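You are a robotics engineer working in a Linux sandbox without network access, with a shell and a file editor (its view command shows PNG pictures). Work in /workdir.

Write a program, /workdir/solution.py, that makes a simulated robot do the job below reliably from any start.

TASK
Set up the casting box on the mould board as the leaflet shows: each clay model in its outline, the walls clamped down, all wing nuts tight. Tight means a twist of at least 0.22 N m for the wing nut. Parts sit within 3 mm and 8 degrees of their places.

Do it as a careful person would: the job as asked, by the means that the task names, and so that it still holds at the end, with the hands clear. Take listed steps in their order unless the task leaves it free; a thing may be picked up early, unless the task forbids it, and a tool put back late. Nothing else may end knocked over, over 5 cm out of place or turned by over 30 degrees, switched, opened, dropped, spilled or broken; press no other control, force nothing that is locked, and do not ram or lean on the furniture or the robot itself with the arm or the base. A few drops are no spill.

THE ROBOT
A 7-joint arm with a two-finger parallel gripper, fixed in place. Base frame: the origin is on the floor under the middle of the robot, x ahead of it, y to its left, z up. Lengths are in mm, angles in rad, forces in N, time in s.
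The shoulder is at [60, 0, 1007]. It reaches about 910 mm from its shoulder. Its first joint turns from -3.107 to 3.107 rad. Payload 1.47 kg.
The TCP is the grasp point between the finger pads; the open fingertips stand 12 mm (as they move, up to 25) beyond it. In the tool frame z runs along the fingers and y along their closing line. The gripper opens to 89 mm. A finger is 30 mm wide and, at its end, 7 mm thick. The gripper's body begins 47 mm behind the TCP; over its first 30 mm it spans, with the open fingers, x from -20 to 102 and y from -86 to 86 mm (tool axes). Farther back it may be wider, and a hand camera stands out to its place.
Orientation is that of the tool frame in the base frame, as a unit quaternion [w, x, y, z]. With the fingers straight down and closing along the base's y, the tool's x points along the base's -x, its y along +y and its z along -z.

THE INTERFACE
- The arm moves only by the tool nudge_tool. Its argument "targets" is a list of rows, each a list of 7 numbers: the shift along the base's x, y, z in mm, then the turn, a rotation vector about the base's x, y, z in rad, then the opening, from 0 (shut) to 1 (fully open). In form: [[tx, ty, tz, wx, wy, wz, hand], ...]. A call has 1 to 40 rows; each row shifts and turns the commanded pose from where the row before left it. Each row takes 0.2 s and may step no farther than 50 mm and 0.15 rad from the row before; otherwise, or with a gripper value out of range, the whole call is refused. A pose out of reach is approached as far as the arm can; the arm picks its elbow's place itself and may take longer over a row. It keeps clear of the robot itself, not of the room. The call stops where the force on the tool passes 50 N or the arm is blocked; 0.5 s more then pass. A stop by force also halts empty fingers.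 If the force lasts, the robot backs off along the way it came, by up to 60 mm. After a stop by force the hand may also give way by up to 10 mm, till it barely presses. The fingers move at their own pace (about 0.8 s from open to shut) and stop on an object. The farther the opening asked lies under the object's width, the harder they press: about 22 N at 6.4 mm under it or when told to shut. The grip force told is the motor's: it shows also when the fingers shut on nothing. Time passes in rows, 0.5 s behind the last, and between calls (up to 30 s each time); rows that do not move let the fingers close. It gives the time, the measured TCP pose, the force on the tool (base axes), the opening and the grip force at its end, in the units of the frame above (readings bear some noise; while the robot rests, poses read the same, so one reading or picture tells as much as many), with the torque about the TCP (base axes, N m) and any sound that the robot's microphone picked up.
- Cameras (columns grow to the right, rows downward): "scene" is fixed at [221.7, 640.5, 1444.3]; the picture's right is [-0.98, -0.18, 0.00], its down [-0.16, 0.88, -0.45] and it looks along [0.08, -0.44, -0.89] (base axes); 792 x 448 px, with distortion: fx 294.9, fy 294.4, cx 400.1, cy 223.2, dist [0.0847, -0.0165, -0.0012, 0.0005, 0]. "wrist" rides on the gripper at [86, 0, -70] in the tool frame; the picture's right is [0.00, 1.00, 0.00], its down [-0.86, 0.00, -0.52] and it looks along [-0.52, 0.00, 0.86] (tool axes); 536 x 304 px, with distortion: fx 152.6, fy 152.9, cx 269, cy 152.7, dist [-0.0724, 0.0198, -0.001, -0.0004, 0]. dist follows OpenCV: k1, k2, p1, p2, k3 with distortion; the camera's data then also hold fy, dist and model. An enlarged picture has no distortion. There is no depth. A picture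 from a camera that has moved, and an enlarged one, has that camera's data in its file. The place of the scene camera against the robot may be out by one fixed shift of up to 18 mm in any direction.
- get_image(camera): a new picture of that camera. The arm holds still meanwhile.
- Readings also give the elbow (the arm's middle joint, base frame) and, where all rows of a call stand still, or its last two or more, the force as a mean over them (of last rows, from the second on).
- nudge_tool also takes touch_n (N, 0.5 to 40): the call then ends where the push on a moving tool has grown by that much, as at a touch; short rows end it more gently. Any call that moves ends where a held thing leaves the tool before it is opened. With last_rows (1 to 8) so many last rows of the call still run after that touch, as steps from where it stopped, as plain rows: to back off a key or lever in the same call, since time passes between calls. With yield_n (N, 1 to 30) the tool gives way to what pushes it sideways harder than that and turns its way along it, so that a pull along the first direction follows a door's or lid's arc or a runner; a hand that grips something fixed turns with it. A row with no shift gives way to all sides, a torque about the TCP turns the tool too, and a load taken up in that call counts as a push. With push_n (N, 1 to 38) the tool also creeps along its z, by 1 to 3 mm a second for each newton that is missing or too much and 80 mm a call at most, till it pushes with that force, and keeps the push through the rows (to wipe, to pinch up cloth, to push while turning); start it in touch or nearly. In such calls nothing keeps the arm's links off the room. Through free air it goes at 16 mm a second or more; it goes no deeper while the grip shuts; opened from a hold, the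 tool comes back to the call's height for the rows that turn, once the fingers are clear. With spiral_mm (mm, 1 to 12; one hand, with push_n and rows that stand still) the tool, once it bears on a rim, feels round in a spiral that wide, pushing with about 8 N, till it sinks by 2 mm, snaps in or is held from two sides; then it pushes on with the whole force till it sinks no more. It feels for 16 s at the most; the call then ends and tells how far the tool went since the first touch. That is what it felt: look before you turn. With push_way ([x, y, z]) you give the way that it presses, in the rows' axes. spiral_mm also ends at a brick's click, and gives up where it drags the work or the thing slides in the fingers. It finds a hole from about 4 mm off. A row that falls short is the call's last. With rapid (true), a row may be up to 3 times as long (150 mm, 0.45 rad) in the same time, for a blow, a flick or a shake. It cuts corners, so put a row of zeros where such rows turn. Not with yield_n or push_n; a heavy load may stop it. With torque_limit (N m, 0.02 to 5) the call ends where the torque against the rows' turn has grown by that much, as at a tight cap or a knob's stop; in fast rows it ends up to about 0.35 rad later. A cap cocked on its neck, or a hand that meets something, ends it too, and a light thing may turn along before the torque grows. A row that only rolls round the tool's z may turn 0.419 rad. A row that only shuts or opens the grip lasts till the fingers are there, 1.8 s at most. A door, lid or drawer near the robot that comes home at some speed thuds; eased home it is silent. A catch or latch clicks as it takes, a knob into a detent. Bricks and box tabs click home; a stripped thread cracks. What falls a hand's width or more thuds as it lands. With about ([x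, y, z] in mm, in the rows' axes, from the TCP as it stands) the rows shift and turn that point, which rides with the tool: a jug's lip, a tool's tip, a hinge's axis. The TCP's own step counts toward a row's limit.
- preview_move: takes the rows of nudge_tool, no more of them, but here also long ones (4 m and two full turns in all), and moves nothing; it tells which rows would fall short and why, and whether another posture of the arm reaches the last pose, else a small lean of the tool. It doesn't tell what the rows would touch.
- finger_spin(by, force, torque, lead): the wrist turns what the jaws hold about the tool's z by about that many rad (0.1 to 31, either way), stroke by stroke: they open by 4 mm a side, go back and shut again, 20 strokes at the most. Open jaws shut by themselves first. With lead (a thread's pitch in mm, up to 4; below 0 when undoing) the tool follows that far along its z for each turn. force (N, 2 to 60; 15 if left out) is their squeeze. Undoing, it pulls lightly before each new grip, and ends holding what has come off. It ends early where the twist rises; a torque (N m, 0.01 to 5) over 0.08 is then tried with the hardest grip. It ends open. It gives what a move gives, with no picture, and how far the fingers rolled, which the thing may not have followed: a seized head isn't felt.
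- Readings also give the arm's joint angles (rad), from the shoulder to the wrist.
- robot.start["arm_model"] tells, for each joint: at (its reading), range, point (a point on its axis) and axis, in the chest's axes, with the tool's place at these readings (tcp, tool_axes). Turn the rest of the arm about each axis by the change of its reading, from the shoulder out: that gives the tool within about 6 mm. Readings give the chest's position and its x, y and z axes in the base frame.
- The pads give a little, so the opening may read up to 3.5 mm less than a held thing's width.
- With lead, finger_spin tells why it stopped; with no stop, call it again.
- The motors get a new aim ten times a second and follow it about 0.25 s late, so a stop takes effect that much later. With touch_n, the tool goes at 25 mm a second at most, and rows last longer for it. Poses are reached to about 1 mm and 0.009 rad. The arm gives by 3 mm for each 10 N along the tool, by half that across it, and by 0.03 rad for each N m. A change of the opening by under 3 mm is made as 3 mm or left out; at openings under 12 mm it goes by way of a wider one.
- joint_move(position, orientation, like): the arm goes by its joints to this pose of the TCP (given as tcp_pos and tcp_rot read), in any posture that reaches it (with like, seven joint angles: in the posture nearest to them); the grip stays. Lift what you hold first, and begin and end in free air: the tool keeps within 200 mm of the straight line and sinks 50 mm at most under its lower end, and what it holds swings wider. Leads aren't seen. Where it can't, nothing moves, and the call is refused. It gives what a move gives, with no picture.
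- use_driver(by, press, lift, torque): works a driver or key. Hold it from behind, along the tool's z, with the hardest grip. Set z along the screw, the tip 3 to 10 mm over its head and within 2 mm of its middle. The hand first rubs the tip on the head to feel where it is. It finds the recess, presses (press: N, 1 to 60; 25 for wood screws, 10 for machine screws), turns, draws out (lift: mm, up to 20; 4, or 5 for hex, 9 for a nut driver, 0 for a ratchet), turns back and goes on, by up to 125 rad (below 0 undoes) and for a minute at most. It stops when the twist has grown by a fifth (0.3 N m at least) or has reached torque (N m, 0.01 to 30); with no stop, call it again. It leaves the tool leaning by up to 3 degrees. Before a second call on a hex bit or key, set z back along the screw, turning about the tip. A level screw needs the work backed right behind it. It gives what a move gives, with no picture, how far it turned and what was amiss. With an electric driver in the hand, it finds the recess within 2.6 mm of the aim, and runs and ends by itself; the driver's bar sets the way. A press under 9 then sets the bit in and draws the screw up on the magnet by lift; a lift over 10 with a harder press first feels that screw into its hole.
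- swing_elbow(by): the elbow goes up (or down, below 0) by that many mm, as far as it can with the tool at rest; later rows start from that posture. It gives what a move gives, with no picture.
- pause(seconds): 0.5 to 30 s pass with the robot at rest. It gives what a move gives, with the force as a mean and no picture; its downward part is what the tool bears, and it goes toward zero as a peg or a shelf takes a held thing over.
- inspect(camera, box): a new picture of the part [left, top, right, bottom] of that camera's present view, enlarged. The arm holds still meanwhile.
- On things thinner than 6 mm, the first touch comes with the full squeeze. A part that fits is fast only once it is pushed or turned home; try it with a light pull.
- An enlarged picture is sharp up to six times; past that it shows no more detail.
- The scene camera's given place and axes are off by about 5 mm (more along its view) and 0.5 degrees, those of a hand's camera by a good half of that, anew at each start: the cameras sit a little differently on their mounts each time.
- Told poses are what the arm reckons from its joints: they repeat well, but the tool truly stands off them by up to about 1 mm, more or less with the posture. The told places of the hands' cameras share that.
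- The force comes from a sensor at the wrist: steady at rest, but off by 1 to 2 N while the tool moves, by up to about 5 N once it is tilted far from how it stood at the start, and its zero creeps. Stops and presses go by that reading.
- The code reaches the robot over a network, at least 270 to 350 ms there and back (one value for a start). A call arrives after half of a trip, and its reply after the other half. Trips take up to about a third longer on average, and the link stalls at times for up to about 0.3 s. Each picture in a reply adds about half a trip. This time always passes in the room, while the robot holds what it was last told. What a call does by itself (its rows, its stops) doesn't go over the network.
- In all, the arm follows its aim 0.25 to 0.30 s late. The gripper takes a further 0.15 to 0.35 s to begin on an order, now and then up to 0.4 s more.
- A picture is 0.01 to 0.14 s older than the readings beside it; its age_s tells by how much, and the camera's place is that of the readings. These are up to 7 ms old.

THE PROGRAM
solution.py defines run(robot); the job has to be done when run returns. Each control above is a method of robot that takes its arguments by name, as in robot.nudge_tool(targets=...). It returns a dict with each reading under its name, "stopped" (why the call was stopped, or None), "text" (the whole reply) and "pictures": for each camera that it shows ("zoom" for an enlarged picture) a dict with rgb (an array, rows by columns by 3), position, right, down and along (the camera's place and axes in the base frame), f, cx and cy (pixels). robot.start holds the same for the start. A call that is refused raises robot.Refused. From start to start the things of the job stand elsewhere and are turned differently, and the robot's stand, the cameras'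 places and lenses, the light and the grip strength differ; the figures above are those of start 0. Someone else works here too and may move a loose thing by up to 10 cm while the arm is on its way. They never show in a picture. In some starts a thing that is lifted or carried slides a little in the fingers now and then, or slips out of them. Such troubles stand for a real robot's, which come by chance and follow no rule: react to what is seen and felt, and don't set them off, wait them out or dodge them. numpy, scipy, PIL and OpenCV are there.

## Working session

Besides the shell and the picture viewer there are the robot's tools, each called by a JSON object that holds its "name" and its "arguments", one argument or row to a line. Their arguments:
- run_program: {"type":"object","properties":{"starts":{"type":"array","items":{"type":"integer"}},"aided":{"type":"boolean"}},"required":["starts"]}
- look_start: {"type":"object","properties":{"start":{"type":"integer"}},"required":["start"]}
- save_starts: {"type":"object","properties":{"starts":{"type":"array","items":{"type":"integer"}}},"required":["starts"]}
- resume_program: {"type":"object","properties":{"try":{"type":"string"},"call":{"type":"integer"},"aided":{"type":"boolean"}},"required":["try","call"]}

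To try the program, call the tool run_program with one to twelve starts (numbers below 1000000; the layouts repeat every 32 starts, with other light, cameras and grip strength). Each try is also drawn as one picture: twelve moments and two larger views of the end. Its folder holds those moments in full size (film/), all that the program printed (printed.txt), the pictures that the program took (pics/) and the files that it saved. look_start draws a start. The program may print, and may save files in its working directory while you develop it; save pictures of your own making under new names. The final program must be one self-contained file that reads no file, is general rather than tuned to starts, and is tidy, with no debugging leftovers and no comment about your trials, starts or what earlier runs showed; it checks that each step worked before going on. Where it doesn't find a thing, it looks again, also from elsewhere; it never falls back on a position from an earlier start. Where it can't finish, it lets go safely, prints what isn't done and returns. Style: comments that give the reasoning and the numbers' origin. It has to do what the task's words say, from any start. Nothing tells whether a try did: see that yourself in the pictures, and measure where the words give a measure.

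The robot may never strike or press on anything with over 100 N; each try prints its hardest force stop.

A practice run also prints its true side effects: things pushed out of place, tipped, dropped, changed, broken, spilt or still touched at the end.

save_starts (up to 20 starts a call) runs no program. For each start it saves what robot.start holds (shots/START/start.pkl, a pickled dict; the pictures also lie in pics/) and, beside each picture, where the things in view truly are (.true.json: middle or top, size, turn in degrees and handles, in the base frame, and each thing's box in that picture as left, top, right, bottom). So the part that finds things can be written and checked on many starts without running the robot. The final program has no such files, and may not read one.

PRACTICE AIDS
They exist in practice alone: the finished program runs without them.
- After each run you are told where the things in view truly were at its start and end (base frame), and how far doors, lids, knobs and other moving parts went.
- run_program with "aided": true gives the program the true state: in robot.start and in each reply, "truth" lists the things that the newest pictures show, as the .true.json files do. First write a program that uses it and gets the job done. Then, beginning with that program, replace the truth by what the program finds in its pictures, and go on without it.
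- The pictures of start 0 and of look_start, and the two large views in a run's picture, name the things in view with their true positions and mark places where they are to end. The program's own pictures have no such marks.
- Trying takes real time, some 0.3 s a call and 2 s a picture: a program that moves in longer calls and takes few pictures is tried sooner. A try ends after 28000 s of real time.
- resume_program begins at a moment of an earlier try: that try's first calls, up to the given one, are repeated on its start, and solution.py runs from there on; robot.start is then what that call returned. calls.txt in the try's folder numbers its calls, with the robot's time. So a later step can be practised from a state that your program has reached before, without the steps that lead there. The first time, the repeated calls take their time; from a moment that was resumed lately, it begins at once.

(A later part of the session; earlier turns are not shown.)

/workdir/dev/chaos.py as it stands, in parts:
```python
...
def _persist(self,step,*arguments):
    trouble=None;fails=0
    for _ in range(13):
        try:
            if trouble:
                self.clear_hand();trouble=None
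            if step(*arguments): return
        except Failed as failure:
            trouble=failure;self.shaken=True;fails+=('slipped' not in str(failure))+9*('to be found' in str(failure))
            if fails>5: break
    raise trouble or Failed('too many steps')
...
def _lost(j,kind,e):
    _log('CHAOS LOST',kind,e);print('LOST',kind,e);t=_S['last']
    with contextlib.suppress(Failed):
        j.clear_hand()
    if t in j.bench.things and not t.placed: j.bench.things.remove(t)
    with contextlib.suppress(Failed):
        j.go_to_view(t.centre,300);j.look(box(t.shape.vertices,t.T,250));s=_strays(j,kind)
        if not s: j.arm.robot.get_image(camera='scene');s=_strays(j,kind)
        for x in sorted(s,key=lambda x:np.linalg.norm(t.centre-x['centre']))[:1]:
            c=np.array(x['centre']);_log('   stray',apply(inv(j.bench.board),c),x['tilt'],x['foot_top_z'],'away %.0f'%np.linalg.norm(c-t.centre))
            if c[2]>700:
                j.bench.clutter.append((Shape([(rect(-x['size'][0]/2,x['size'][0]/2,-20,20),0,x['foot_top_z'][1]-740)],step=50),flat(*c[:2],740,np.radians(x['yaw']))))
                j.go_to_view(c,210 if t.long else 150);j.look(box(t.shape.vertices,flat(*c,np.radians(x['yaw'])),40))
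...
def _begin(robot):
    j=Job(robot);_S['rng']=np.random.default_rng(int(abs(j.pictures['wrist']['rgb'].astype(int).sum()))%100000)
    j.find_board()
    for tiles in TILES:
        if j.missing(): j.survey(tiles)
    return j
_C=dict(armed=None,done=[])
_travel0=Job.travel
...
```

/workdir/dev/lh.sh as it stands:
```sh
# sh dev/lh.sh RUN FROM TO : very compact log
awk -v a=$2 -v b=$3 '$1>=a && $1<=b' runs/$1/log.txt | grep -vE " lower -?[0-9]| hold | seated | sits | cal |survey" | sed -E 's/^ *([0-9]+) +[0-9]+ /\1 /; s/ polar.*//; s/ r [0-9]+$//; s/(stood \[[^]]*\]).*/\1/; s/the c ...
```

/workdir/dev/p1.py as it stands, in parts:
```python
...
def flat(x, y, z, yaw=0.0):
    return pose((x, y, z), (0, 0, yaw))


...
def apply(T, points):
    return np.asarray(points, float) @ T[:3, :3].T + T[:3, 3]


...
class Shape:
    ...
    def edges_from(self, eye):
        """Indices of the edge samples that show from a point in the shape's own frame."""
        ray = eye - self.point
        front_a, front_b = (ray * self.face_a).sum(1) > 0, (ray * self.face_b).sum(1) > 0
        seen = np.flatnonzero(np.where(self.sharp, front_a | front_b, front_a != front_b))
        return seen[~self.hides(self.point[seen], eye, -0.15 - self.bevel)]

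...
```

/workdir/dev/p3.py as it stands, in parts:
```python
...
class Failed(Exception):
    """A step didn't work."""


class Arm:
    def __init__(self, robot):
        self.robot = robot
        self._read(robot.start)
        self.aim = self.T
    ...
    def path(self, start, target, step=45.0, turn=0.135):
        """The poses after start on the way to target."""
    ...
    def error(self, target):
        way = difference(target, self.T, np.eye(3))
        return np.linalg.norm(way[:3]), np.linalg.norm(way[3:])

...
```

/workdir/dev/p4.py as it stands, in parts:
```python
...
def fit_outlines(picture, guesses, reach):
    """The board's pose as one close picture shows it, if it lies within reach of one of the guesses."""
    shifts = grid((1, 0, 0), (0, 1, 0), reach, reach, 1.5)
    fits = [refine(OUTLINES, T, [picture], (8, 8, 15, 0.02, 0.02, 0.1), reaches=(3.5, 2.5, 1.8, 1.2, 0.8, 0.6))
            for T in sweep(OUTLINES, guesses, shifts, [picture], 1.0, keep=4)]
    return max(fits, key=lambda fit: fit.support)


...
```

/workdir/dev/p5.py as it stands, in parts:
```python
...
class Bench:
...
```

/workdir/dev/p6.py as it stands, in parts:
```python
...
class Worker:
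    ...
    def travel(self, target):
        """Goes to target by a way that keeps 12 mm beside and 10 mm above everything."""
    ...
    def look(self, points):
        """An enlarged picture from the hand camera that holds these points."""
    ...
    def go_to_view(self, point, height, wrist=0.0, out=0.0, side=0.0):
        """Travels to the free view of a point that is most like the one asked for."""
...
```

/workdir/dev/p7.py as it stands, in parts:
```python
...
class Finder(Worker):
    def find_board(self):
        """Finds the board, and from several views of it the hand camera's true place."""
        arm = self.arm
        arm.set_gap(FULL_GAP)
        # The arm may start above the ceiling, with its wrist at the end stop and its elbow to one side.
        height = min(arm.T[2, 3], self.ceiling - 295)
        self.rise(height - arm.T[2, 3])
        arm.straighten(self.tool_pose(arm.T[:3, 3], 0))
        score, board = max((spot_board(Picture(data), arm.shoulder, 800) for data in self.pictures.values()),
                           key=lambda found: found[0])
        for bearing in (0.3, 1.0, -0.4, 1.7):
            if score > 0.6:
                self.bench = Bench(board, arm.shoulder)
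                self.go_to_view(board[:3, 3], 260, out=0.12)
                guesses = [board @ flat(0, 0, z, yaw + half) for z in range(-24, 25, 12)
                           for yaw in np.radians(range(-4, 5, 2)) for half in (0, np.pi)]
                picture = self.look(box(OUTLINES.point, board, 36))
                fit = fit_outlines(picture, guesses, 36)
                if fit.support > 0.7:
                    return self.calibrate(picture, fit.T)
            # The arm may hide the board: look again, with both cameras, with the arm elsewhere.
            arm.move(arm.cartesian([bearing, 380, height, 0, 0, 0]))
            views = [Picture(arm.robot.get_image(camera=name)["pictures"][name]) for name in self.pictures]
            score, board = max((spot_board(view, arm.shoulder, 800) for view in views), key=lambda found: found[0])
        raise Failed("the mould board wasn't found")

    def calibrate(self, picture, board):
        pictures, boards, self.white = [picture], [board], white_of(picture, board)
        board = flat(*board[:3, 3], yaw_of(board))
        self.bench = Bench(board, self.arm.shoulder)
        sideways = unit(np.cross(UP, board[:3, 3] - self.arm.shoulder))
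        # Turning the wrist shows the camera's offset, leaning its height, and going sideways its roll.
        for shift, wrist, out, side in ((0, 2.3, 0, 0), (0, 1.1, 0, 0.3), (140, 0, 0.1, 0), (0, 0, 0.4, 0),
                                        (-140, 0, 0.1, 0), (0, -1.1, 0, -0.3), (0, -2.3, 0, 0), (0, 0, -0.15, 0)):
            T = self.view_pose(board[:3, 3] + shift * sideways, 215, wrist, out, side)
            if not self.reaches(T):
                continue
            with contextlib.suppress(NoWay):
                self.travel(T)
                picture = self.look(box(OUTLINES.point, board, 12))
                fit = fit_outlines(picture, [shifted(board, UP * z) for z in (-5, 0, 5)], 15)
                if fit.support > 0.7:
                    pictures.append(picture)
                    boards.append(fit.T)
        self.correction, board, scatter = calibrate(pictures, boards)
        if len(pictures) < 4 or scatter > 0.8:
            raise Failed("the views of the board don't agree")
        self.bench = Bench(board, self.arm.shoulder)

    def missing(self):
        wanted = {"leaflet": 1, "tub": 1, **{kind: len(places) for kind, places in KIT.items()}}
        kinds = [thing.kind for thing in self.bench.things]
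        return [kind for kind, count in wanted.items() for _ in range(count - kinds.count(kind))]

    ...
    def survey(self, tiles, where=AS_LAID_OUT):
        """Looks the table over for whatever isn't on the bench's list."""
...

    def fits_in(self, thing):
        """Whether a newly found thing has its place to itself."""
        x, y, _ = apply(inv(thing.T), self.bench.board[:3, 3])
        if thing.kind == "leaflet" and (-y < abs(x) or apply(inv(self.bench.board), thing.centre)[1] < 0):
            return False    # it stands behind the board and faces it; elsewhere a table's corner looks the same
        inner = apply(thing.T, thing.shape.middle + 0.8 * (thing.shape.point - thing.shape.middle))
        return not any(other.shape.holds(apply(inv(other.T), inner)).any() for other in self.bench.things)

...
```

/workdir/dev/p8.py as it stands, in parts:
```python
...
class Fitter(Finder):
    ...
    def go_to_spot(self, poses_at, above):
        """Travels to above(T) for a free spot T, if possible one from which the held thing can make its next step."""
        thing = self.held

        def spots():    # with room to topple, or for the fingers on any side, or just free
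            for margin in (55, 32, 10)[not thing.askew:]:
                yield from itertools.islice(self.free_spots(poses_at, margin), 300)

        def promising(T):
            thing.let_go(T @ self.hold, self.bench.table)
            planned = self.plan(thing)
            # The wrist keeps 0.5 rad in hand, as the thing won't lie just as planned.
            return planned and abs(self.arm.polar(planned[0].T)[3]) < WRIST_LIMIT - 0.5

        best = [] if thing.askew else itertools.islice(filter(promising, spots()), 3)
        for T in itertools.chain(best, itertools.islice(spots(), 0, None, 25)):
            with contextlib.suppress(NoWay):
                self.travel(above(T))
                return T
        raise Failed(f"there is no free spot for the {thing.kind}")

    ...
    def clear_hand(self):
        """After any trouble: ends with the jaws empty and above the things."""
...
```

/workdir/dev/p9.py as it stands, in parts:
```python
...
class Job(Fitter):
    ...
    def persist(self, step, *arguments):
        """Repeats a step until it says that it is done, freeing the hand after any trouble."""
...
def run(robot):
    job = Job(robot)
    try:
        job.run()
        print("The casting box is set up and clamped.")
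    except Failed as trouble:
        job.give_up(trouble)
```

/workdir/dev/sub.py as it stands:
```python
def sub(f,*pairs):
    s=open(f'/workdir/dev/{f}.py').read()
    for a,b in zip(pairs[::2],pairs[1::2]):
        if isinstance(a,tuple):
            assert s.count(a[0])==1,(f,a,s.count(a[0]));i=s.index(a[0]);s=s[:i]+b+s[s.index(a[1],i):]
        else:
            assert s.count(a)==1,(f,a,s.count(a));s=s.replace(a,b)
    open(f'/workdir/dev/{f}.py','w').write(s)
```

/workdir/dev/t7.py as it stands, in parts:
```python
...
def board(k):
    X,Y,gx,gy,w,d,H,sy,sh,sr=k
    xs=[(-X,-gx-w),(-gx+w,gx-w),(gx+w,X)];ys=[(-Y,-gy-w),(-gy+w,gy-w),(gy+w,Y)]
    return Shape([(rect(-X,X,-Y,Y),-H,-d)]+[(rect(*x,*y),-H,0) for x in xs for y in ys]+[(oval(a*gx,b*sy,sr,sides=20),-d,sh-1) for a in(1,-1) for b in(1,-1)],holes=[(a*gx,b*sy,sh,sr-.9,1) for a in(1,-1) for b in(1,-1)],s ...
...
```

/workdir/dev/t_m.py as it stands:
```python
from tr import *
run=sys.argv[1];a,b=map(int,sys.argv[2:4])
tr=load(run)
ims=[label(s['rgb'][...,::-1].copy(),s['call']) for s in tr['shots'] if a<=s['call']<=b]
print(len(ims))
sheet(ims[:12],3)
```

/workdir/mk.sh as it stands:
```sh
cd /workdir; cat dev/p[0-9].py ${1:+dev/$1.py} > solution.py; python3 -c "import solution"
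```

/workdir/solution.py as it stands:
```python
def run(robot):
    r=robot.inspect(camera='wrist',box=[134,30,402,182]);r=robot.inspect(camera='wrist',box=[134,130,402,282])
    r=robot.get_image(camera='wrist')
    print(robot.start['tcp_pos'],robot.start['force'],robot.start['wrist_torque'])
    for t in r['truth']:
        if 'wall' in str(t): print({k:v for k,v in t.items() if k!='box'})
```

```bash
cd /workdir && python3 - <<'E'
import sys; sys.path.insert(0,'dev')
from sub import sub
sub('p8','''            height = ENTRY[kind] + 5
            for probe in range(7):
''','''            height = ENTRY[kind] + 5
            # A wall that sticks on its first way down has most likely slid in the jaws. It is taken anew at once:
            # a short wall that was pushed on would tip the long ones.
            wary = "wall" in kind and not attempt
            pushes = [(2, 3)] if wary and kind == "short wall" else [(2, 3), (1.5, 7)]    # mm a row, and N
            for probe in range(1 if wary else 7):
''','for step, touch in ((2, 3), (1.5, 7)):','for step, touch in pushes:')
sub('p4','''                in_view = min(1, 2 * fit.count / len(shape.edges_from(apply(inv(T), picture.eye))))
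''','''                in_view = min(1, 2 * fit.count / (len(shape.edges_from(apply(inv(T), picture.eye))) + 1))
''')
E
grep -n "\.max()\|\.min()\|max(\|min(\|next(\| / len\|mean()" dev/p[1-9].py | wc -l
```

```text
84
```

```bash
cd /workdir && python3 - <<'E'
import sys; sys.path.insert(0,'dev')
from sub import sub
sub('p3','''    """A step didn't work."""

''','''    """A step didn't work."""


# A senseless fit to a poor picture may also end in a numerical error. A new look cures that as well.
TROUBLES = (Failed, ArithmeticError, ValueError, cv2.error)

''')
sub('p7',('        for bearing in (0.3, 1.0, -0.4, 1.7):','            # The arm may hide'),'''        for bearing in (0.3, 1.0, -0.4, 1.7, 0.6):
            if score > 0.6:
                with contextlib.suppress(*TROUBLES):
                    return self.calibrate(*self.confirm_board(board))
''','''    def calibrate(self, picture, board):
''','''    def confirm_board(self, board):
        """Looks for the printed outlines on what seems to be the board; gives that picture and the pose in it."""
        self.bench = Bench(board, self.arm.shoulder)
        self.go_to_view(board[:3, 3], 260, out=0.12)
        guesses = [board @ flat(0, 0, z, yaw + half) for z in range(-24, 25, 12)
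                   for yaw in np.radians(range(-4, 5, 2)) for half in (0, np.pi)]
        picture = self.look(box(OUTLINES.point, board, 36))
        fit = fit_outlines(picture, guesses, 36)
        if fit.support < 0.7:
            raise Failed("the board's outlines aren't seen")
        return picture, fit.T

    def calibrate(self, picture, board):
''','''            with contextlib.suppress(NoWay):
                self.travel(T)
                picture = self.look(box(OUTLINES''','''            with contextlib.suppress(NoWay, FellShort):
                self.travel(T)
                picture = self.look(box(OUTLINES''','''        self.correction, board, scatter = calibrate(pictures, boards)
''','''        correction, board, scatter = calibrate(pictures, boards)
''','''            raise Failed("the views of the board don't agree")
        self.bench = Bench(board, self.arm.shoulder)
''','''            raise Failed("the views of the board don't agree")
        self.correction, self.bench = correction, Bench(board, self.arm.shoulder)
''','''    def fits_in(self, thing):
''','''    def take_stock(self):
        """Lists the things on the table. A part that is missed here is looked for again when its turn comes."""
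        for tiles in TILES:
            if self.missing():
                self.survey(tiles)
        return True

    def fits_in(self, thing):
''')
sub('p9','''        for tiles in TILES:
            if self.missing():
                self.survey(tiles)
''','''        self.persist(self.take_stock)
''','except Failed as failure:','except TROUBLES as failure:','    except Failed as trouble:\n','    except TROUBLES as trouble:\n','''            with contextlib.suppress(Failed):
                self.clear_hand()''','''            with contextlib.suppress(*TROUBLES):
                self.clear_hand()''')
E
sh mk.sh dbg; awk 'length>120 {print FILENAME": "FNR": "length}' dev/p?.py; for r in 047_start107 047_start110 043_start98; do grep -B7 "has turned" runs/$r/log.txt | cut -c1-150 | grep -v "turn \|reach"; done; python3 dev/t_m.py 047_start110 409 452
```

```text
 412 1055 == screwed
 414 1059 locate nut True [522.7 325.5 748.5] moved 1.5 lean 90 merit [0.93, 0.81] r 566
 419 1074 pick nut w 41.5 gap 40.3 play 7.0 polar [-2.31, -0.0, -0.0] J3 0.43
 423 1090   ! nudge_tool {'touch_n': 2.5} stopped in row 11: the held thing left the tool; the commanded pose is now the measured one [] gap 29.1 F [0
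 424 1091   FAILED the nut has turned in the fingers
--
 482 1258 == screwed
 484 1262 locate nut True [414.2 247.1 748.5] moved 1.0 lean 90 merit [0.91, 0.79] r 432
 489 1277 pick nut w 41.5 gap 40.9 play 7.0 polar [-2.54, 0.0, -0.0] J3 -0.07
 494 1295   ! nudge_tool {'touch_n': 2.5} stopped in row 12: the held thing left the tool; the commanded pose is now the measured one [] gap 23.2 F [-
 495 1296   FAILED the nut has turned in the fingers
 406 1036 == screwed
 409 1042 locate nut True [586.6 225.  748.2] moved 5.3 lean 90 merit [1.09, 0.99] r 573
 414 1055 pick nut w 41.5 gap 40.3 play 7.0 polar [-1.32, -0.0, -0.0] J3 0.21
 418 1070   ! nudge_tool {'touch_n': 2.5} stopped in row 12: the held thing left the tool; the commanded pose is now the measured one [] gap 23.7 F [-
 419 1071   FAILED the nut has turned in the fingers
 424 1086   lower 25.1 True err [0.56, -0.25, -0.01]
 426 1089  aside [594.6 165.5 824.7]
 428 1091 locate nut True [659.1 221.5 748.2] moved 0.3 lean 90 merit [1.07, 1.0] r 639
 432 1099  review True
 437 1113 pick nut w 41.5 gap 40.8 play 7.0 polar [-2.14, -0.0, -0.0] J3 -0.01
 442 1131   FAILED the nut has turned in the fingers
 445 1139   FAILED the nut has turned in the fingers
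--
 516 1333 == installed nut
 547 1437 == screwed
 549 1442 locate nut True [612.4 -59.5 748.2] moved 0.5 lean 90 merit [1.21, 1.02] r 556
 554 1453 pick nut w 41.5 gap 40.8 play 7.0 polar [-0.25, -0.0, 0.0] J3 -0.01
 558 1466   FAILED the nut has turned in the fingers
 755 1994 == screwed
 758 1999 locate nut True [625.4  60.2 747.8] moved 0.6 lean 90 merit [1.08, 0.87] r 569
 763 2015 pick nut w 41.5 gap 40.9 play 7.0 polar [-2.24, -0.0, -0.0] J3 0.34
 767 2031   ! nudge_tool {'touch_n': 2.5} stopped in row 11: the held thing left the tool; the commanded pose is now the measured one [] gap 29.0 F [1
 768 2032   FAILED the nut has turned in the fingers
4
```

```bash
cd /workdir && for b in 022 025 026 028 029 030 031 040 041 043 047; do echo $b $(cat runs/${b}_*/log.txt | grep -c "pick nut w 41.5") $(cat runs/${b}_*/log.txt | grep -A3 "pick nut w 41.5" | grep -c "has turned") $(cat runs/${b}_*/log.txt | grep -A3 "pick nut w 41.5" | grep "touch_n" | grep -c "left the tool"); done; cat runs/04[37]*/log.txt | grep -A2 "pick nut w 41.5" | grep " lower" | awk '{printf "%s ", $4}'; echo; sh dev/lh.sh 047_start110 549 575;  sed -n '437,446p;554,559p' runs/047_start110/calls.txt | tr '\n' ';'
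```

```text
022 21 1 0
025 0 0 0
026 34 3 1
028 0 0 0
029 0 0 0
030 31 0 0
031 12 0 0
040 40 0 0
041 34 2 0
043 24 1 1
047 39 6 3
25.4 24.3 24.3 24.2 25.1 25.1 24.9 24.9 24.3 24.9 25.6 24.9 24.9 27.1 26.7 25.5 25.1 25.6 25.4 25.5 25.3 25.0 25.3 25.7 25.2 25.2 25.3 24.8 25.0 25.8 25.6 25.4 24.7 25.0 25.4 25.0 24.3 25.0 24.8 24.3 23.8 26.4 25.2 25.7 26.1 25.3 24.9 24.1 25.2 25.1 25.2 25.4 26.0 25.4 26.4 25.5 
549 locate nut True [612 -59 748] moved 0.5 lean 90 merit [1.21, 1.02]
554 pick nut w 41 gap 40 play 7.0
558 FAILED the nut has turned in the fingers
565 aside [617 -55 824]
568 locate nut True [577 -52 750] moved 18 lean 0 merit [1.1, 0.57]
572 review True
437 1113.4 s nudge_tool;438 1120.2 s nudge_tool;439 1121.8 s joint_move;440 1125.6 s nudge_tool;441 1127.9 s nudge_tool;442 1130.9 s nudge_tool;443 1133.4 s nudge_tool;444 1137.2 s nudge_tool;445 1138.7 s nudge_tool;446 1140.2 s nudge_tool;554 1453.1 s nudge_tool;555 1456.5 s nudge_tool;556 1460.6 s nudge_tool;557 1462.8 s nudge_tool;558 1465.8 s nudge_tool;559 1468.2 s nudge_tool;
```

{"name": "run_program", "arguments": {
  "starts": [98,103,104,111,112,113,114,115]
}}

```text
start 98: the program ran to its end; ended at 2400 s after 962 calls; force stops 0; side effects: none; picture: runs/050_start98/film.png
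truly, at the start (base frame, mm): owl model middle [487.0, 111.0, 749.0], turned 149.0 degrees; bear model middle [715.0, -83.0, 749.0], turned -35.0 degrees; pig model middle [763.0, 46.0, 748.0], turned 100.0 degrees; paw model middle [685.0, 9.0, 748.0], turned -71.0 degrees; heart model middle [726.0, 335.0, 748.0], turned -65.0 degrees; leaf model middle [615.0, 255.0, 748.0], turned 46.0 degrees; long mould wall middle [131.0, 552.0, 772.0], turned -53.0 degrees; short mould wall middle [58.0, 496.0, 772.0], turned -53.0 degrees; clamp bar middle [281.0, 731.0, 746.0], turned -127.0 degrees; long mould wall middle [167.0, 580.0, 772.0], turned -53.0 degrees; short mould wall middle [94.0, 524.0, 772.0], turned -53.0 degrees; clamp bar middle [428.0, 621.0, 746.0], turned -36.0 degrees; thick washer middle [645.0, 307.0, 744.0], turned 127.0 degrees; thick washer middle [771.0, 153.0, 744.0], turned 112.0 degrees; thick washer middle [491.0, 45.0, 744.0], turned -40.0 degrees; thick washer middle [661.0, 179.0, 744.0], turned -162.0 degrees
truly, at the end (base frame, mm): owl model middle [398.0, 412.0, 767.0], turned -45.0 degrees; bear model middle [440.0, 370.0, 767.0], turned -45.0 degrees; pig model middle [482.0, 328.0, 766.0], turned -45.0 degrees; paw model middle [353.0, 367.0, 766.0], turned -45.0 degrees; heart model middle [393.0, 324.0, 766.0], turned -45.0 degrees; leaf model middle [437.0, 282.0, 766.0], turned 135.0 degrees; long mould wall middle [367.0, 296.0, 778.0], turned 135.0 degrees; short mould wall middle [347.0, 417.0, 778.0], turned -135.0 degrees; clamp bar middle [347.0, 418.0, 810.0], turned -135.0 degrees; long mould wall middle [468.0, 398.0, 778.0], turned 135.0 degrees; short mould wall middle [488.0, 277.0, 778.0], turned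 -135.0 degrees; clamp bar middle [487.0, 276.0, 810.0], turned 45.0 degrees; thick washer middle [430.0, 501.0, 820.0], turned 132.0 degrees; thick washer middle [404.0, 193.0, 820.0], turned 61.0 degrees; thick washer middle [263.0, 334.0, 820.0], turned 8.0 degrees; thick washer middle [571.0, 360.0, 820.0], turned -154.0 degrees
Trying again: the bar touched down too early.
Trying again: the bar touched down too early.
Trying again: the nut slipped out of the fingers.
The casting box is set up and clamped.

start 103: the program ran to its end; ended at 2135 s after 863 calls; force stops 0; side effects: none; picture: runs/050_start103/film.png
truly, at the start (base frame, mm): owl model middle [746.0, 125.0, 749.0], turned 41.0 degrees; bear model middle [606.0, 142.0, 749.0], turned -103.0 degrees; pig model middle [704.0, 56.0, 748.0], turned -161.0 degrees; paw model middle [537.0, 100.0, 748.0], turned 57.0 degrees; heart model middle [664.0, -4.0, 748.0], turned 10.0 degrees; leaf model middle [733.0, -88.0, 748.0], turned 163.0 degrees; long mould wall middle [193.0, 511.0, 772.0], turned -19.0 degrees; short mould wall middle [163.0, 424.0, 772.0], turned -19.0 degrees; clamp bar middle [303.0, 604.0, 746.0], turned -41.0 degrees; long mould wall middle [208.0, 554.0, 772.0], turned -19.0 degrees; short mould wall middle [178.0, 467.0, 772.0], turned -19.0 degrees; clamp bar middle [417.0, 608.0, 746.0], turned -51.0 degrees; thick washer middle [627.0, 444.0, 744.0], turned 121.0 degrees; thick washer middle [821.0, 67.0, 744.0], turned 40.0 degrees; thick washer middle [466.0, 59.0, 744.0], turned 132.0 degrees; thick washer middle [575.0, -31.0, 744.0], turned 118.0 degrees
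truly, at the end (base frame, mm): owl model middle [433.0, 376.0, 767.0], turned -45.0 degrees; bear model middle [476.0, 334.0, 767.0], turned -45.0 degrees; pig model middle [518.0, 292.0, 766.0], turned -45.0 degrees; paw model middle [388.0, 331.0, 766.0], turned -46.0 degrees; heart model middle [429.0, 287.0, 766.0], turned -45.0 degrees; leaf model middle [473.0, 246.0, 766.0], turned 134.0 degrees; long mould wall middle [504.0, 362.0, 778.0], turned 135.0 degrees; short mould wall middle [523.0, 240.0, 778.0], turned -135.0 degrees; clamp bar middle [383.0, 382.0, 810.0], turned -135.0 degrees; long mould wall middle [402.0, 260.0, 778.0], turned 135.0 degrees; short mould wall middle [383.0, 382.0, 778.0], turned -135.0 degrees; clamp bar middle [523.0, 241.0, 810.0], turned -135.0 degrees; thick washer middle [466.0, 465.0, 820.0], turned -10.0 degrees; thick washer middle [440.0, 157.0, 820.0], turned 50.0 degrees; thick washer middle [607.0, 324.0, 820.0], turned 168.0 degrees; thick washer middle [299.0, 299.0, 820.0], turned 157.0 degrees
Trying again: the nut slipped out of the fingers.
The casting box is set up and clamped.

start 104: the program ran to its end; ended at 2084 s after 858 calls; force stops 0; side effects: none; picture: runs/050_start104/film.png
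truly, at the start (base frame, mm): owl model middle [561.0, 405.0, 749.0], turned 89.0 degrees; bear model middle [368.0, 155.0, 749.0], turned 16.0 degrees; pig model middle [520.0, 195.0, 748.0], turned 179.0 degrees; paw model middle [557.0, 126.0, 748.0], turned -43.0 degrees; heart model middle [464.0, 38.0, 748.0], turned 89.0 degrees; leaf model middle [654.0, 368.0, 748.0], turned 149.0 degrees; long mould wall middle [52.0, 536.0, 772.0], turned -45.0 degrees; short mould wall middle [-13.0, 471.0, 772.0], turned -45.0 degrees; clamp bar middle [97.0, 676.0, 746.0], turned -41.0 degrees; long mould wall middle [84.0, 569.0, 772.0], turned -45.0 degrees; short mould wall middle [19.0, 504.0, 772.0], turned -45.0 degrees; clamp bar middle [227.0, 813.0, 746.0], turned -61.0 degrees; thick washer middle [440.0, 553.0, 744.0], turned 18.0 degrees; thick washer middle [412.0, 197.0, 744.0], turned 90.0 degrees; thick washer middle [708.0, 306.0, 744.0], turned 65.0 degrees; thick washer middle [667.0, 131.0, 744.0], turned -125.0 degrees
truly, at the end (base frame, mm): owl model middle [292.0, 447.0, 767.0], turned -45.0 degrees; bear model middle [334.0, 405.0, 767.0], turned -45.0 degrees; pig model middle [377.0, 362.0, 766.0], turned -44.0 degrees; paw model middle [247.0, 402.0, 766.0], turned -45.0 degrees; heart model middle [288.0, 358.0, 766.0], turned -43.0 degrees; leaf model middle [330.0, 317.0, 766.0], turned 135.0 degrees; long mould wall middle [261.0, 331.0, 778.0], turned -45.0 degrees; short mould wall middle [241.0, 453.0, 778.0], turned -135.0 degrees; clamp bar middle [383.0, 312.0, 810.0], turned -135.0 degrees; long mould wall middle [363.0, 433.0, 778.0], turned -45.0 degrees; short mould wall middle [382.0, 311.0, 778.0], turned -135.0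 degrees; clamp bar middle [241.0, 453.0, 810.0], turned 45.0 degrees; thick washer middle [325.0, 536.0, 820.0], turned -89.0 degrees; thick washer middle [465.0, 395.0, 820.0], turned 85.0 degrees; thick washer middle [157.0, 368.0, 820.0], turned 66.0 degrees; thick washer middle [299.0, 228.0, 820.0], turned -89.0 degrees
Trying again: a finger met something on the way down to the nut.
The casting box is set up and clamped.

start 111: the program ran to its end; ended at 2036 s after 777 calls; force stops 0; side effects: none; picture: runs/050_start111/film.png
truly, at the start (base frame, mm): owl model middle [408.0, -590.0, 749.0], turned -36.0 degrees; bear model middle [392.0, -481.0, 749.0], turned 112.0 degrees; pig model middle [563.0, -358.0, 748.0], turned -166.0 degrees; paw model middle [248.0, -248.0, 748.0], turned -141.0 degrees; heart model middle [321.0, -341.0, 748.0], turned -2.0 degrees; leaf model middle [635.0, -339.0, 748.0], turned -119.0 degrees; long mould wall middle [405.0, 237.0, 772.0], turned -83.0 degrees; short mould wall middle [314.0, 225.0, 772.0], turned -83.0 degrees; clamp bar middle [521.0, 210.0, 746.0], turned -84.0 degrees; long mould wall middle [451.0, 242.0, 772.0], turned -83.0 degrees; short mould wall middle [360.0, 231.0, 772.0], turned -83.0 degrees; clamp bar middle [693.0, 259.0, 746.0], turned -141.0 degrees; thick washer middle [499.0, -480.0, 744.0], turned 103.0 degrees; thick washer middle [356.0, -291.0, 744.0], turned -5.0 degrees; thick washer middle [641.0, -191.0, 744.0], turned 73.0 degrees; thick washer middle [540.0, -558.0, 744.0], turned -173.0 degrees
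truly, at the end (base frame, mm): owl model middle [473.0, -40.0, 767.0], turned -90.0 degrees; bear model middle [473.0, -100.0, 767.0], turned -90.0 degrees; pig model middle [472.0, -160.0, 766.0], turned -90.0 degrees; paw model middle [409.0, -40.0, 766.0], turned -90.0 degrees; heart model middle [406.0, -100.0, 766.0], turned -91.0 degrees; leaf model middle [407.0, -159.0, 766.0], turned -90.0 degrees; long mould wall middle [368.0, -100.0, 778.0], turned 90.0 degrees; short mould wall middle [441.0, 0.0, 778.0], turned 180.0 degrees; clamp bar middle [441.0, -201.0, 810.0], turned -180.0 degrees; long mould wall middle [512.0, -100.0, 778.0], turned 90.0 degrees; short mould wall middle [441.0, -200.0, 778.0], turned -180.0 degrees; clamp bar middle [441.0, 0.0, 810.0], turned 180.0 degrees; thick washer middle [323.0, 0.0, 820.0], turned 96.0 degrees; thick washer middle [323.0, -201.0, 820.0], turned 179.0 degrees; wing nut middle [558.0, 0.0, 834.0], turned -2.0 degrees; wing nut middle [558.0, -200.0, 834.0], turned 5.0 degrees
Trying again: the washer slipped out of the fingers.
The casting box is set up and clamped.

start 112: the program ran to its end; ended at 2377 s after 977 calls; force stops 0; side effects: none; picture: runs/050_start112/film.png
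truly, at the start (base frame, mm): owl model middle [505.0, 83.0, 749.0], turned 137.0 degrees; bear model middle [537.0, 22.0, 749.0], turned 63.0 degrees; pig model middle [316.0, 129.0, 748.0], turned 35.0 degrees; paw model middle [760.0, 119.0, 748.0], turned 21.0 degrees; heart model middle [677.0, -71.0, 748.0], turned -102.0 degrees; leaf model middle [623.0, -126.0, 748.0], turned 92.0 degrees; long mould wall middle [163.0, 487.0, 772.0], turned -48.0 degrees; short mould wall middle [95.0, 426.0, 772.0], turned -48.0 degrees; clamp bar middle [231.0, 580.0, 746.0], turned 140.0 degrees; long mould wall middle [197.0, 518.0, 772.0], turned -48.0 degrees; short mould wall middle [129.0, 456.0, 772.0], turned -48.0 degrees; clamp bar middle [278.0, 665.0, 746.0], turned -47.0 degrees; thick washer middle [638.0, 203.0, 744.0], turned 83.0 degrees; thick washer middle [807.0, 184.0, 744.0], turned -134.0 degrees; thick washer middle [458.0, 53.0, 744.0], turned 149.0 degrees; thick washer middle [669.0, 83.0, 744.0], turned 62.0 degrees
truly, at the end (base frame, mm): owl model middle [398.0, 342.0, 767.0], turned -45.0 degrees; bear model middle [440.0, 298.0, 767.0], turned -45.0 degrees; pig model middle [483.0, 257.0, 766.0], turned -45.0 degrees; paw model middle [353.0, 296.0, 766.0], turned -46.0 degrees; heart model middle [394.0, 253.0, 766.0], turned -45.0 degrees; leaf model middle [437.0, 211.0, 766.0], turned 135.0 degrees; long mould wall middle [366.0, 225.0, 778.0], turned -45.0 degrees; short mould wall middle [347.0, 346.0, 778.0], turned -135.0 degrees; clamp bar middle [488.0, 205.0, 810.0], turned 45.0 degrees; long mould wall middle [468.0, 327.0, 778.0], turned 135.0 degrees; short mould wall middle [489.0, 206.0, 778.0], turned -135.0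 degrees; clamp bar middle [347.0, 347.0, 810.0], turned -135.0 degrees; thick washer middle [430.0, 430.0, 820.0], turned 94.0 degrees; thick washer middle [405.0, 121.0, 820.0], turned -145.0 degrees; thick washer middle [263.0, 264.0, 820.0], turned -174.0 degrees; thick washer middle [571.0, 289.0, 820.0], turned 99.0 degrees
Trying again: the long wall slipped out of the fingers.
Trying again: the nut slipped out of the fingers.
Trying again: the nut slipped out of the fingers.
Trying again: the nut has turned in the fingers.
Trying again: the nut has turned in the fingers.
Trying again: the nut has turned in the fingers.
The casting box is set up and clamped.

start 113: the program ran to its end; ended at 2172 s after 869 calls; force stops 0; side effects: none; picture: runs/050_start113/film.png
truly, at the start (base frame, mm): owl model middle [440.0, -434.0, 749.0], turned 171.0 degrees; bear model middle [319.0, -187.0, 749.0], turned 159.0 degrees; pig model middle [475.0, -693.0, 748.0], turned -109.0 degrees; paw model middle [472.0, -553.0, 748.0], turned 88.0 degrees; heart model middle [350.0, -505.0, 748.0], turned -21.0 degrees; leaf model middle [606.0, -433.0, 748.0], turned -37.0 degrees; long mould wall middle [467.0, 194.0, 772.0], turned -99.0 degrees; short mould wall middle [376.0, 209.0, 772.0], turned -99.0 degrees; clamp bar middle [683.0, 228.0, 746.0], turned 91.0 degrees; long mould wall middle [512.0, 186.0, 772.0], turned -99.0 degrees; short mould wall middle [421.0, 201.0, 772.0], turned -99.0 degrees; clamp bar middle [577.0, 143.0, 746.0], turned -91.0 degrees; thick washer middle [659.0, -258.0, 744.0], turned 78.0 degrees; thick washer middle [429.0, -355.0, 744.0], turned -75.0 degrees; thick washer middle [344.0, -592.0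, 744.0], turned -46.0 degrees; thick washer middle [653.0, -326.0, 744.0], turned 14.0 degrees
truly, at the end (base frame, mm): owl model middle [523.0, -90.0, 767.0], turned -90.0 degrees; bear model middle [522.0, -150.0, 767.0], turned -90.0 degrees; pig model middle [523.0, -210.0, 766.0], turned -90.0 degrees; paw model middle [459.0, -90.0, 766.0], turned -90.0 degrees; heart model middle [457.0, -150.0, 766.0], turned -90.0 degrees; leaf model middle [459.0, -209.0, 766.0], turned -90.0 degrees; long mould wall middle [419.0, -150.0, 778.0], turned 90.0 degrees; short mould wall middle [491.0, -50.0, 778.0], turned 180.0 degrees; clamp bar middle [491.0, -50.0, 810.0], turned 0.0 degrees; long mould wall middle [563.0, -150.0, 778.0], turned 90.0 degrees; short mould wall middle [491.0, -250.0, 778.0], turned 180.0 degrees; clamp bar middle [491.0, -250.0, 810.0], turned 180.0 degrees; thick washer middle [608.0, -50.0, 820.0], turned -130.0 degrees; thick washer middle [372.0, -51.0, 820.0], turned -66.0 degrees; thick washer middle [373.0, -249.0, 820.0], turned -10.0 degrees; thick washer middle [608.0, -249.0, 820.0], turned 14.0 degrees
Trying again: the jaws shut to 0 mm, the pig measures 47.
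Trying again: a finger met something on the way down to the washer.
The casting box is set up and clamped.

start 114: the program ran to its end; ended at 2067 s after 789 calls; force stops 0; side effects: none; picture: runs/050_start114/film.png
truly, at the start (base frame, mm): owl model middle [216.0, 307.0, 749.0], turned 124.0 degrees; bear model middle [342.0, 18.0, 749.0], turned 102.0 degrees; pig model middle [356.0, -58.0, 748.0], turned 124.0 degrees; paw model middle [310.0, -178.0, 748.0], turned -180.0 degrees; heart model middle [574.0, 93.0, 748.0], turned -171.0 degrees; leaf model middle [249.0, -60.0, 748.0], turned -152.0 degrees; long mould wall middle [331.0, 579.0, 772.0], turned -108.0 degrees; short mould wall middle [244.0, 607.0, 772.0], turned -108.0 degrees; clamp bar middle [458.0, 547.0, 746.0], turned -92.0 degrees; long mould wall middle [375.0, 565.0, 772.0], turned -108.0 degrees; short mould wall middle [287.0, 593.0, 772.0], turned -108.0 degrees; clamp bar middle [637.0, 521.0, 746.0], turned 171.0 degrees; thick washer middle [580.0, 199.0, 744.0], turned 66.0 degrees; thick washer middle [517.0, -38.0, 744.0], turned 71.0 degrees; thick washer middle [350.0, -248.0, 744.0], turned 47.0 degrees; thick washer middle [605.0, -187.0, 744.0], turned 29.0 degrees
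truly, at the end (base frame, mm): owl model middle [422.0, 310.0, 767.0], turned -90.0 degrees; bear model middle [422.0, 251.0, 767.0], turned -90.0 degrees; pig model middle [423.0, 191.0, 766.0], turned -90.0 degrees; paw model middle [359.0, 309.0, 766.0], turned -90.0 degrees; heart model middle [357.0, 250.0, 766.0], turned -90.0 degrees; leaf model middle [358.0, 191.0, 766.0], turned -90.0 degrees; long mould wall middle [318.0, 251.0, 778.0], turned -90.0 degrees; short mould wall middle [390.0, 351.0, 778.0], turned -180.0 degrees; clamp bar middle [391.0, 150.0, 810.0], turned 180.0 degrees; long mould wall middle [462.0, 250.0, 778.0], turned -90.0 degrees; short mould wall middle [390.0, 150.0, 778.0], turned 180.0 degrees; clamp bar middle [390.0, 351.0, 810.0], turned 0.0 degrees; thick washer middle [508.0, 351.0, 820.0], turned 68.0 degrees; thick washer middle [508.0, 150.0, 820.0], turned 28.0 degrees; thick washer middle [271.0, 351.0, 820.0], turned 131.0 degrees; thick washer middle [272.0, 151.0, 820.0], turned 110.0 degrees
Trying again: the jaws shut to 0 mm, the paw measures 42.
The casting box is set up and clamped.

start 115: the program ran to its end; ended at 2031 s after 798 calls; force stops 0; side effects: none; picture: runs/050_start115/film.png
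truly, at the start (base frame, mm): owl model middle [448.0, -343.0, 749.0], turned 65.0 degrees; bear model middle [572.0, -473.0, 749.0], turned 102.0 degrees; pig model middle [626.0, -280.0, 748.0], turned -17.0 degrees; paw model middle [355.0, -338.0, 748.0], turned 82.0 degrees; heart model middle [277.0, -164.0, 748.0], turned 8.0 degrees; leaf model middle [300.0, -240.0, 748.0], turned -5.0 degrees; long mould wall middle [386.0, 285.0, 772.0], turned -93.0 degrees; short mould wall middle [294.0, 290.0, 772.0], turned -93.0 degrees; clamp bar middle [489.0, 282.0, 746.0], turned 88.0 degrees; long mould wall middle [432.0, 283.0, 772.0], turned -93.0 degrees; short mould wall middle [340.0, 287.0, 772.0], turned -93.0 degrees; clamp bar middle [602.0, 253.0, 746.0], turned 77.0 degrees; thick washer middle [700.0, -408.0, 744.0], turned -100.0 degrees; thick washer middle [462.0, -261.0, 744.0], turned 8.0 degrees; thick washer middle [475.0, -417.0, 744.0], turned 180.0 degrees; thick washer middle [329.0, -509.0, 744.0], turned 111.0 degrees
truly, at the end (base frame, mm): owl model middle [472.0, 10.0, 767.0], turned -90.0 degrees; bear model middle [473.0, -49.0, 767.0], turned -90.0 degrees; pig model middle [472.0, -110.0, 766.0], turned -90.0 degrees; paw model middle [408.0, 10.0, 766.0], turned -90.0 degrees; heart model middle [407.0, -50.0, 766.0], turned -90.0 degrees; leaf model middle [408.0, -111.0, 766.0], turned 90.0 degrees; long mould wall middle [368.0, -50.0, 778.0], turned 90.0 degrees; short mould wall middle [441.0, 50.0, 778.0], turned -180.0 degrees; clamp bar middle [441.0, 49.0, 810.0], turned 0.0 degrees; long mould wall middle [512.0, -50.0, 778.0], turned 90.0 degrees; short mould wall middle [439.0, -150.0, 778.0], turned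 180.0 degrees; clamp bar middle [440.0, -150.0, 810.0], turned 0.0 degrees; thick washer middle [322.0, -149.0, 820.0], turned -110.0 degrees; thick washer middle [558.0, 50.0, 820.0], turned 89.0 degrees; thick washer middle [558.0, -150.0, 820.0], turned 172.0 degrees; thick washer middle [323.0, 50.0, 820.0], turned -121.0 degrees
Trying again: the nut slipped out of the fingers.
The casting box is set up and clamped.
```

```bash
cd /workdir; cat mk.sh; sh mk.sh; wc -l solution.py; awk 'length>120' solution.py | head; grep -n -i -E "dbg|debug|trace|truth|open\(|imwrite|save|start [0-9]|trial" solution.py | head -20
```

```text
cd /workdir; cat dev/p[0-9].py ${1:+dev/$1.py} > solution.py; python3 -c "import solution"
2379 solution.py
```

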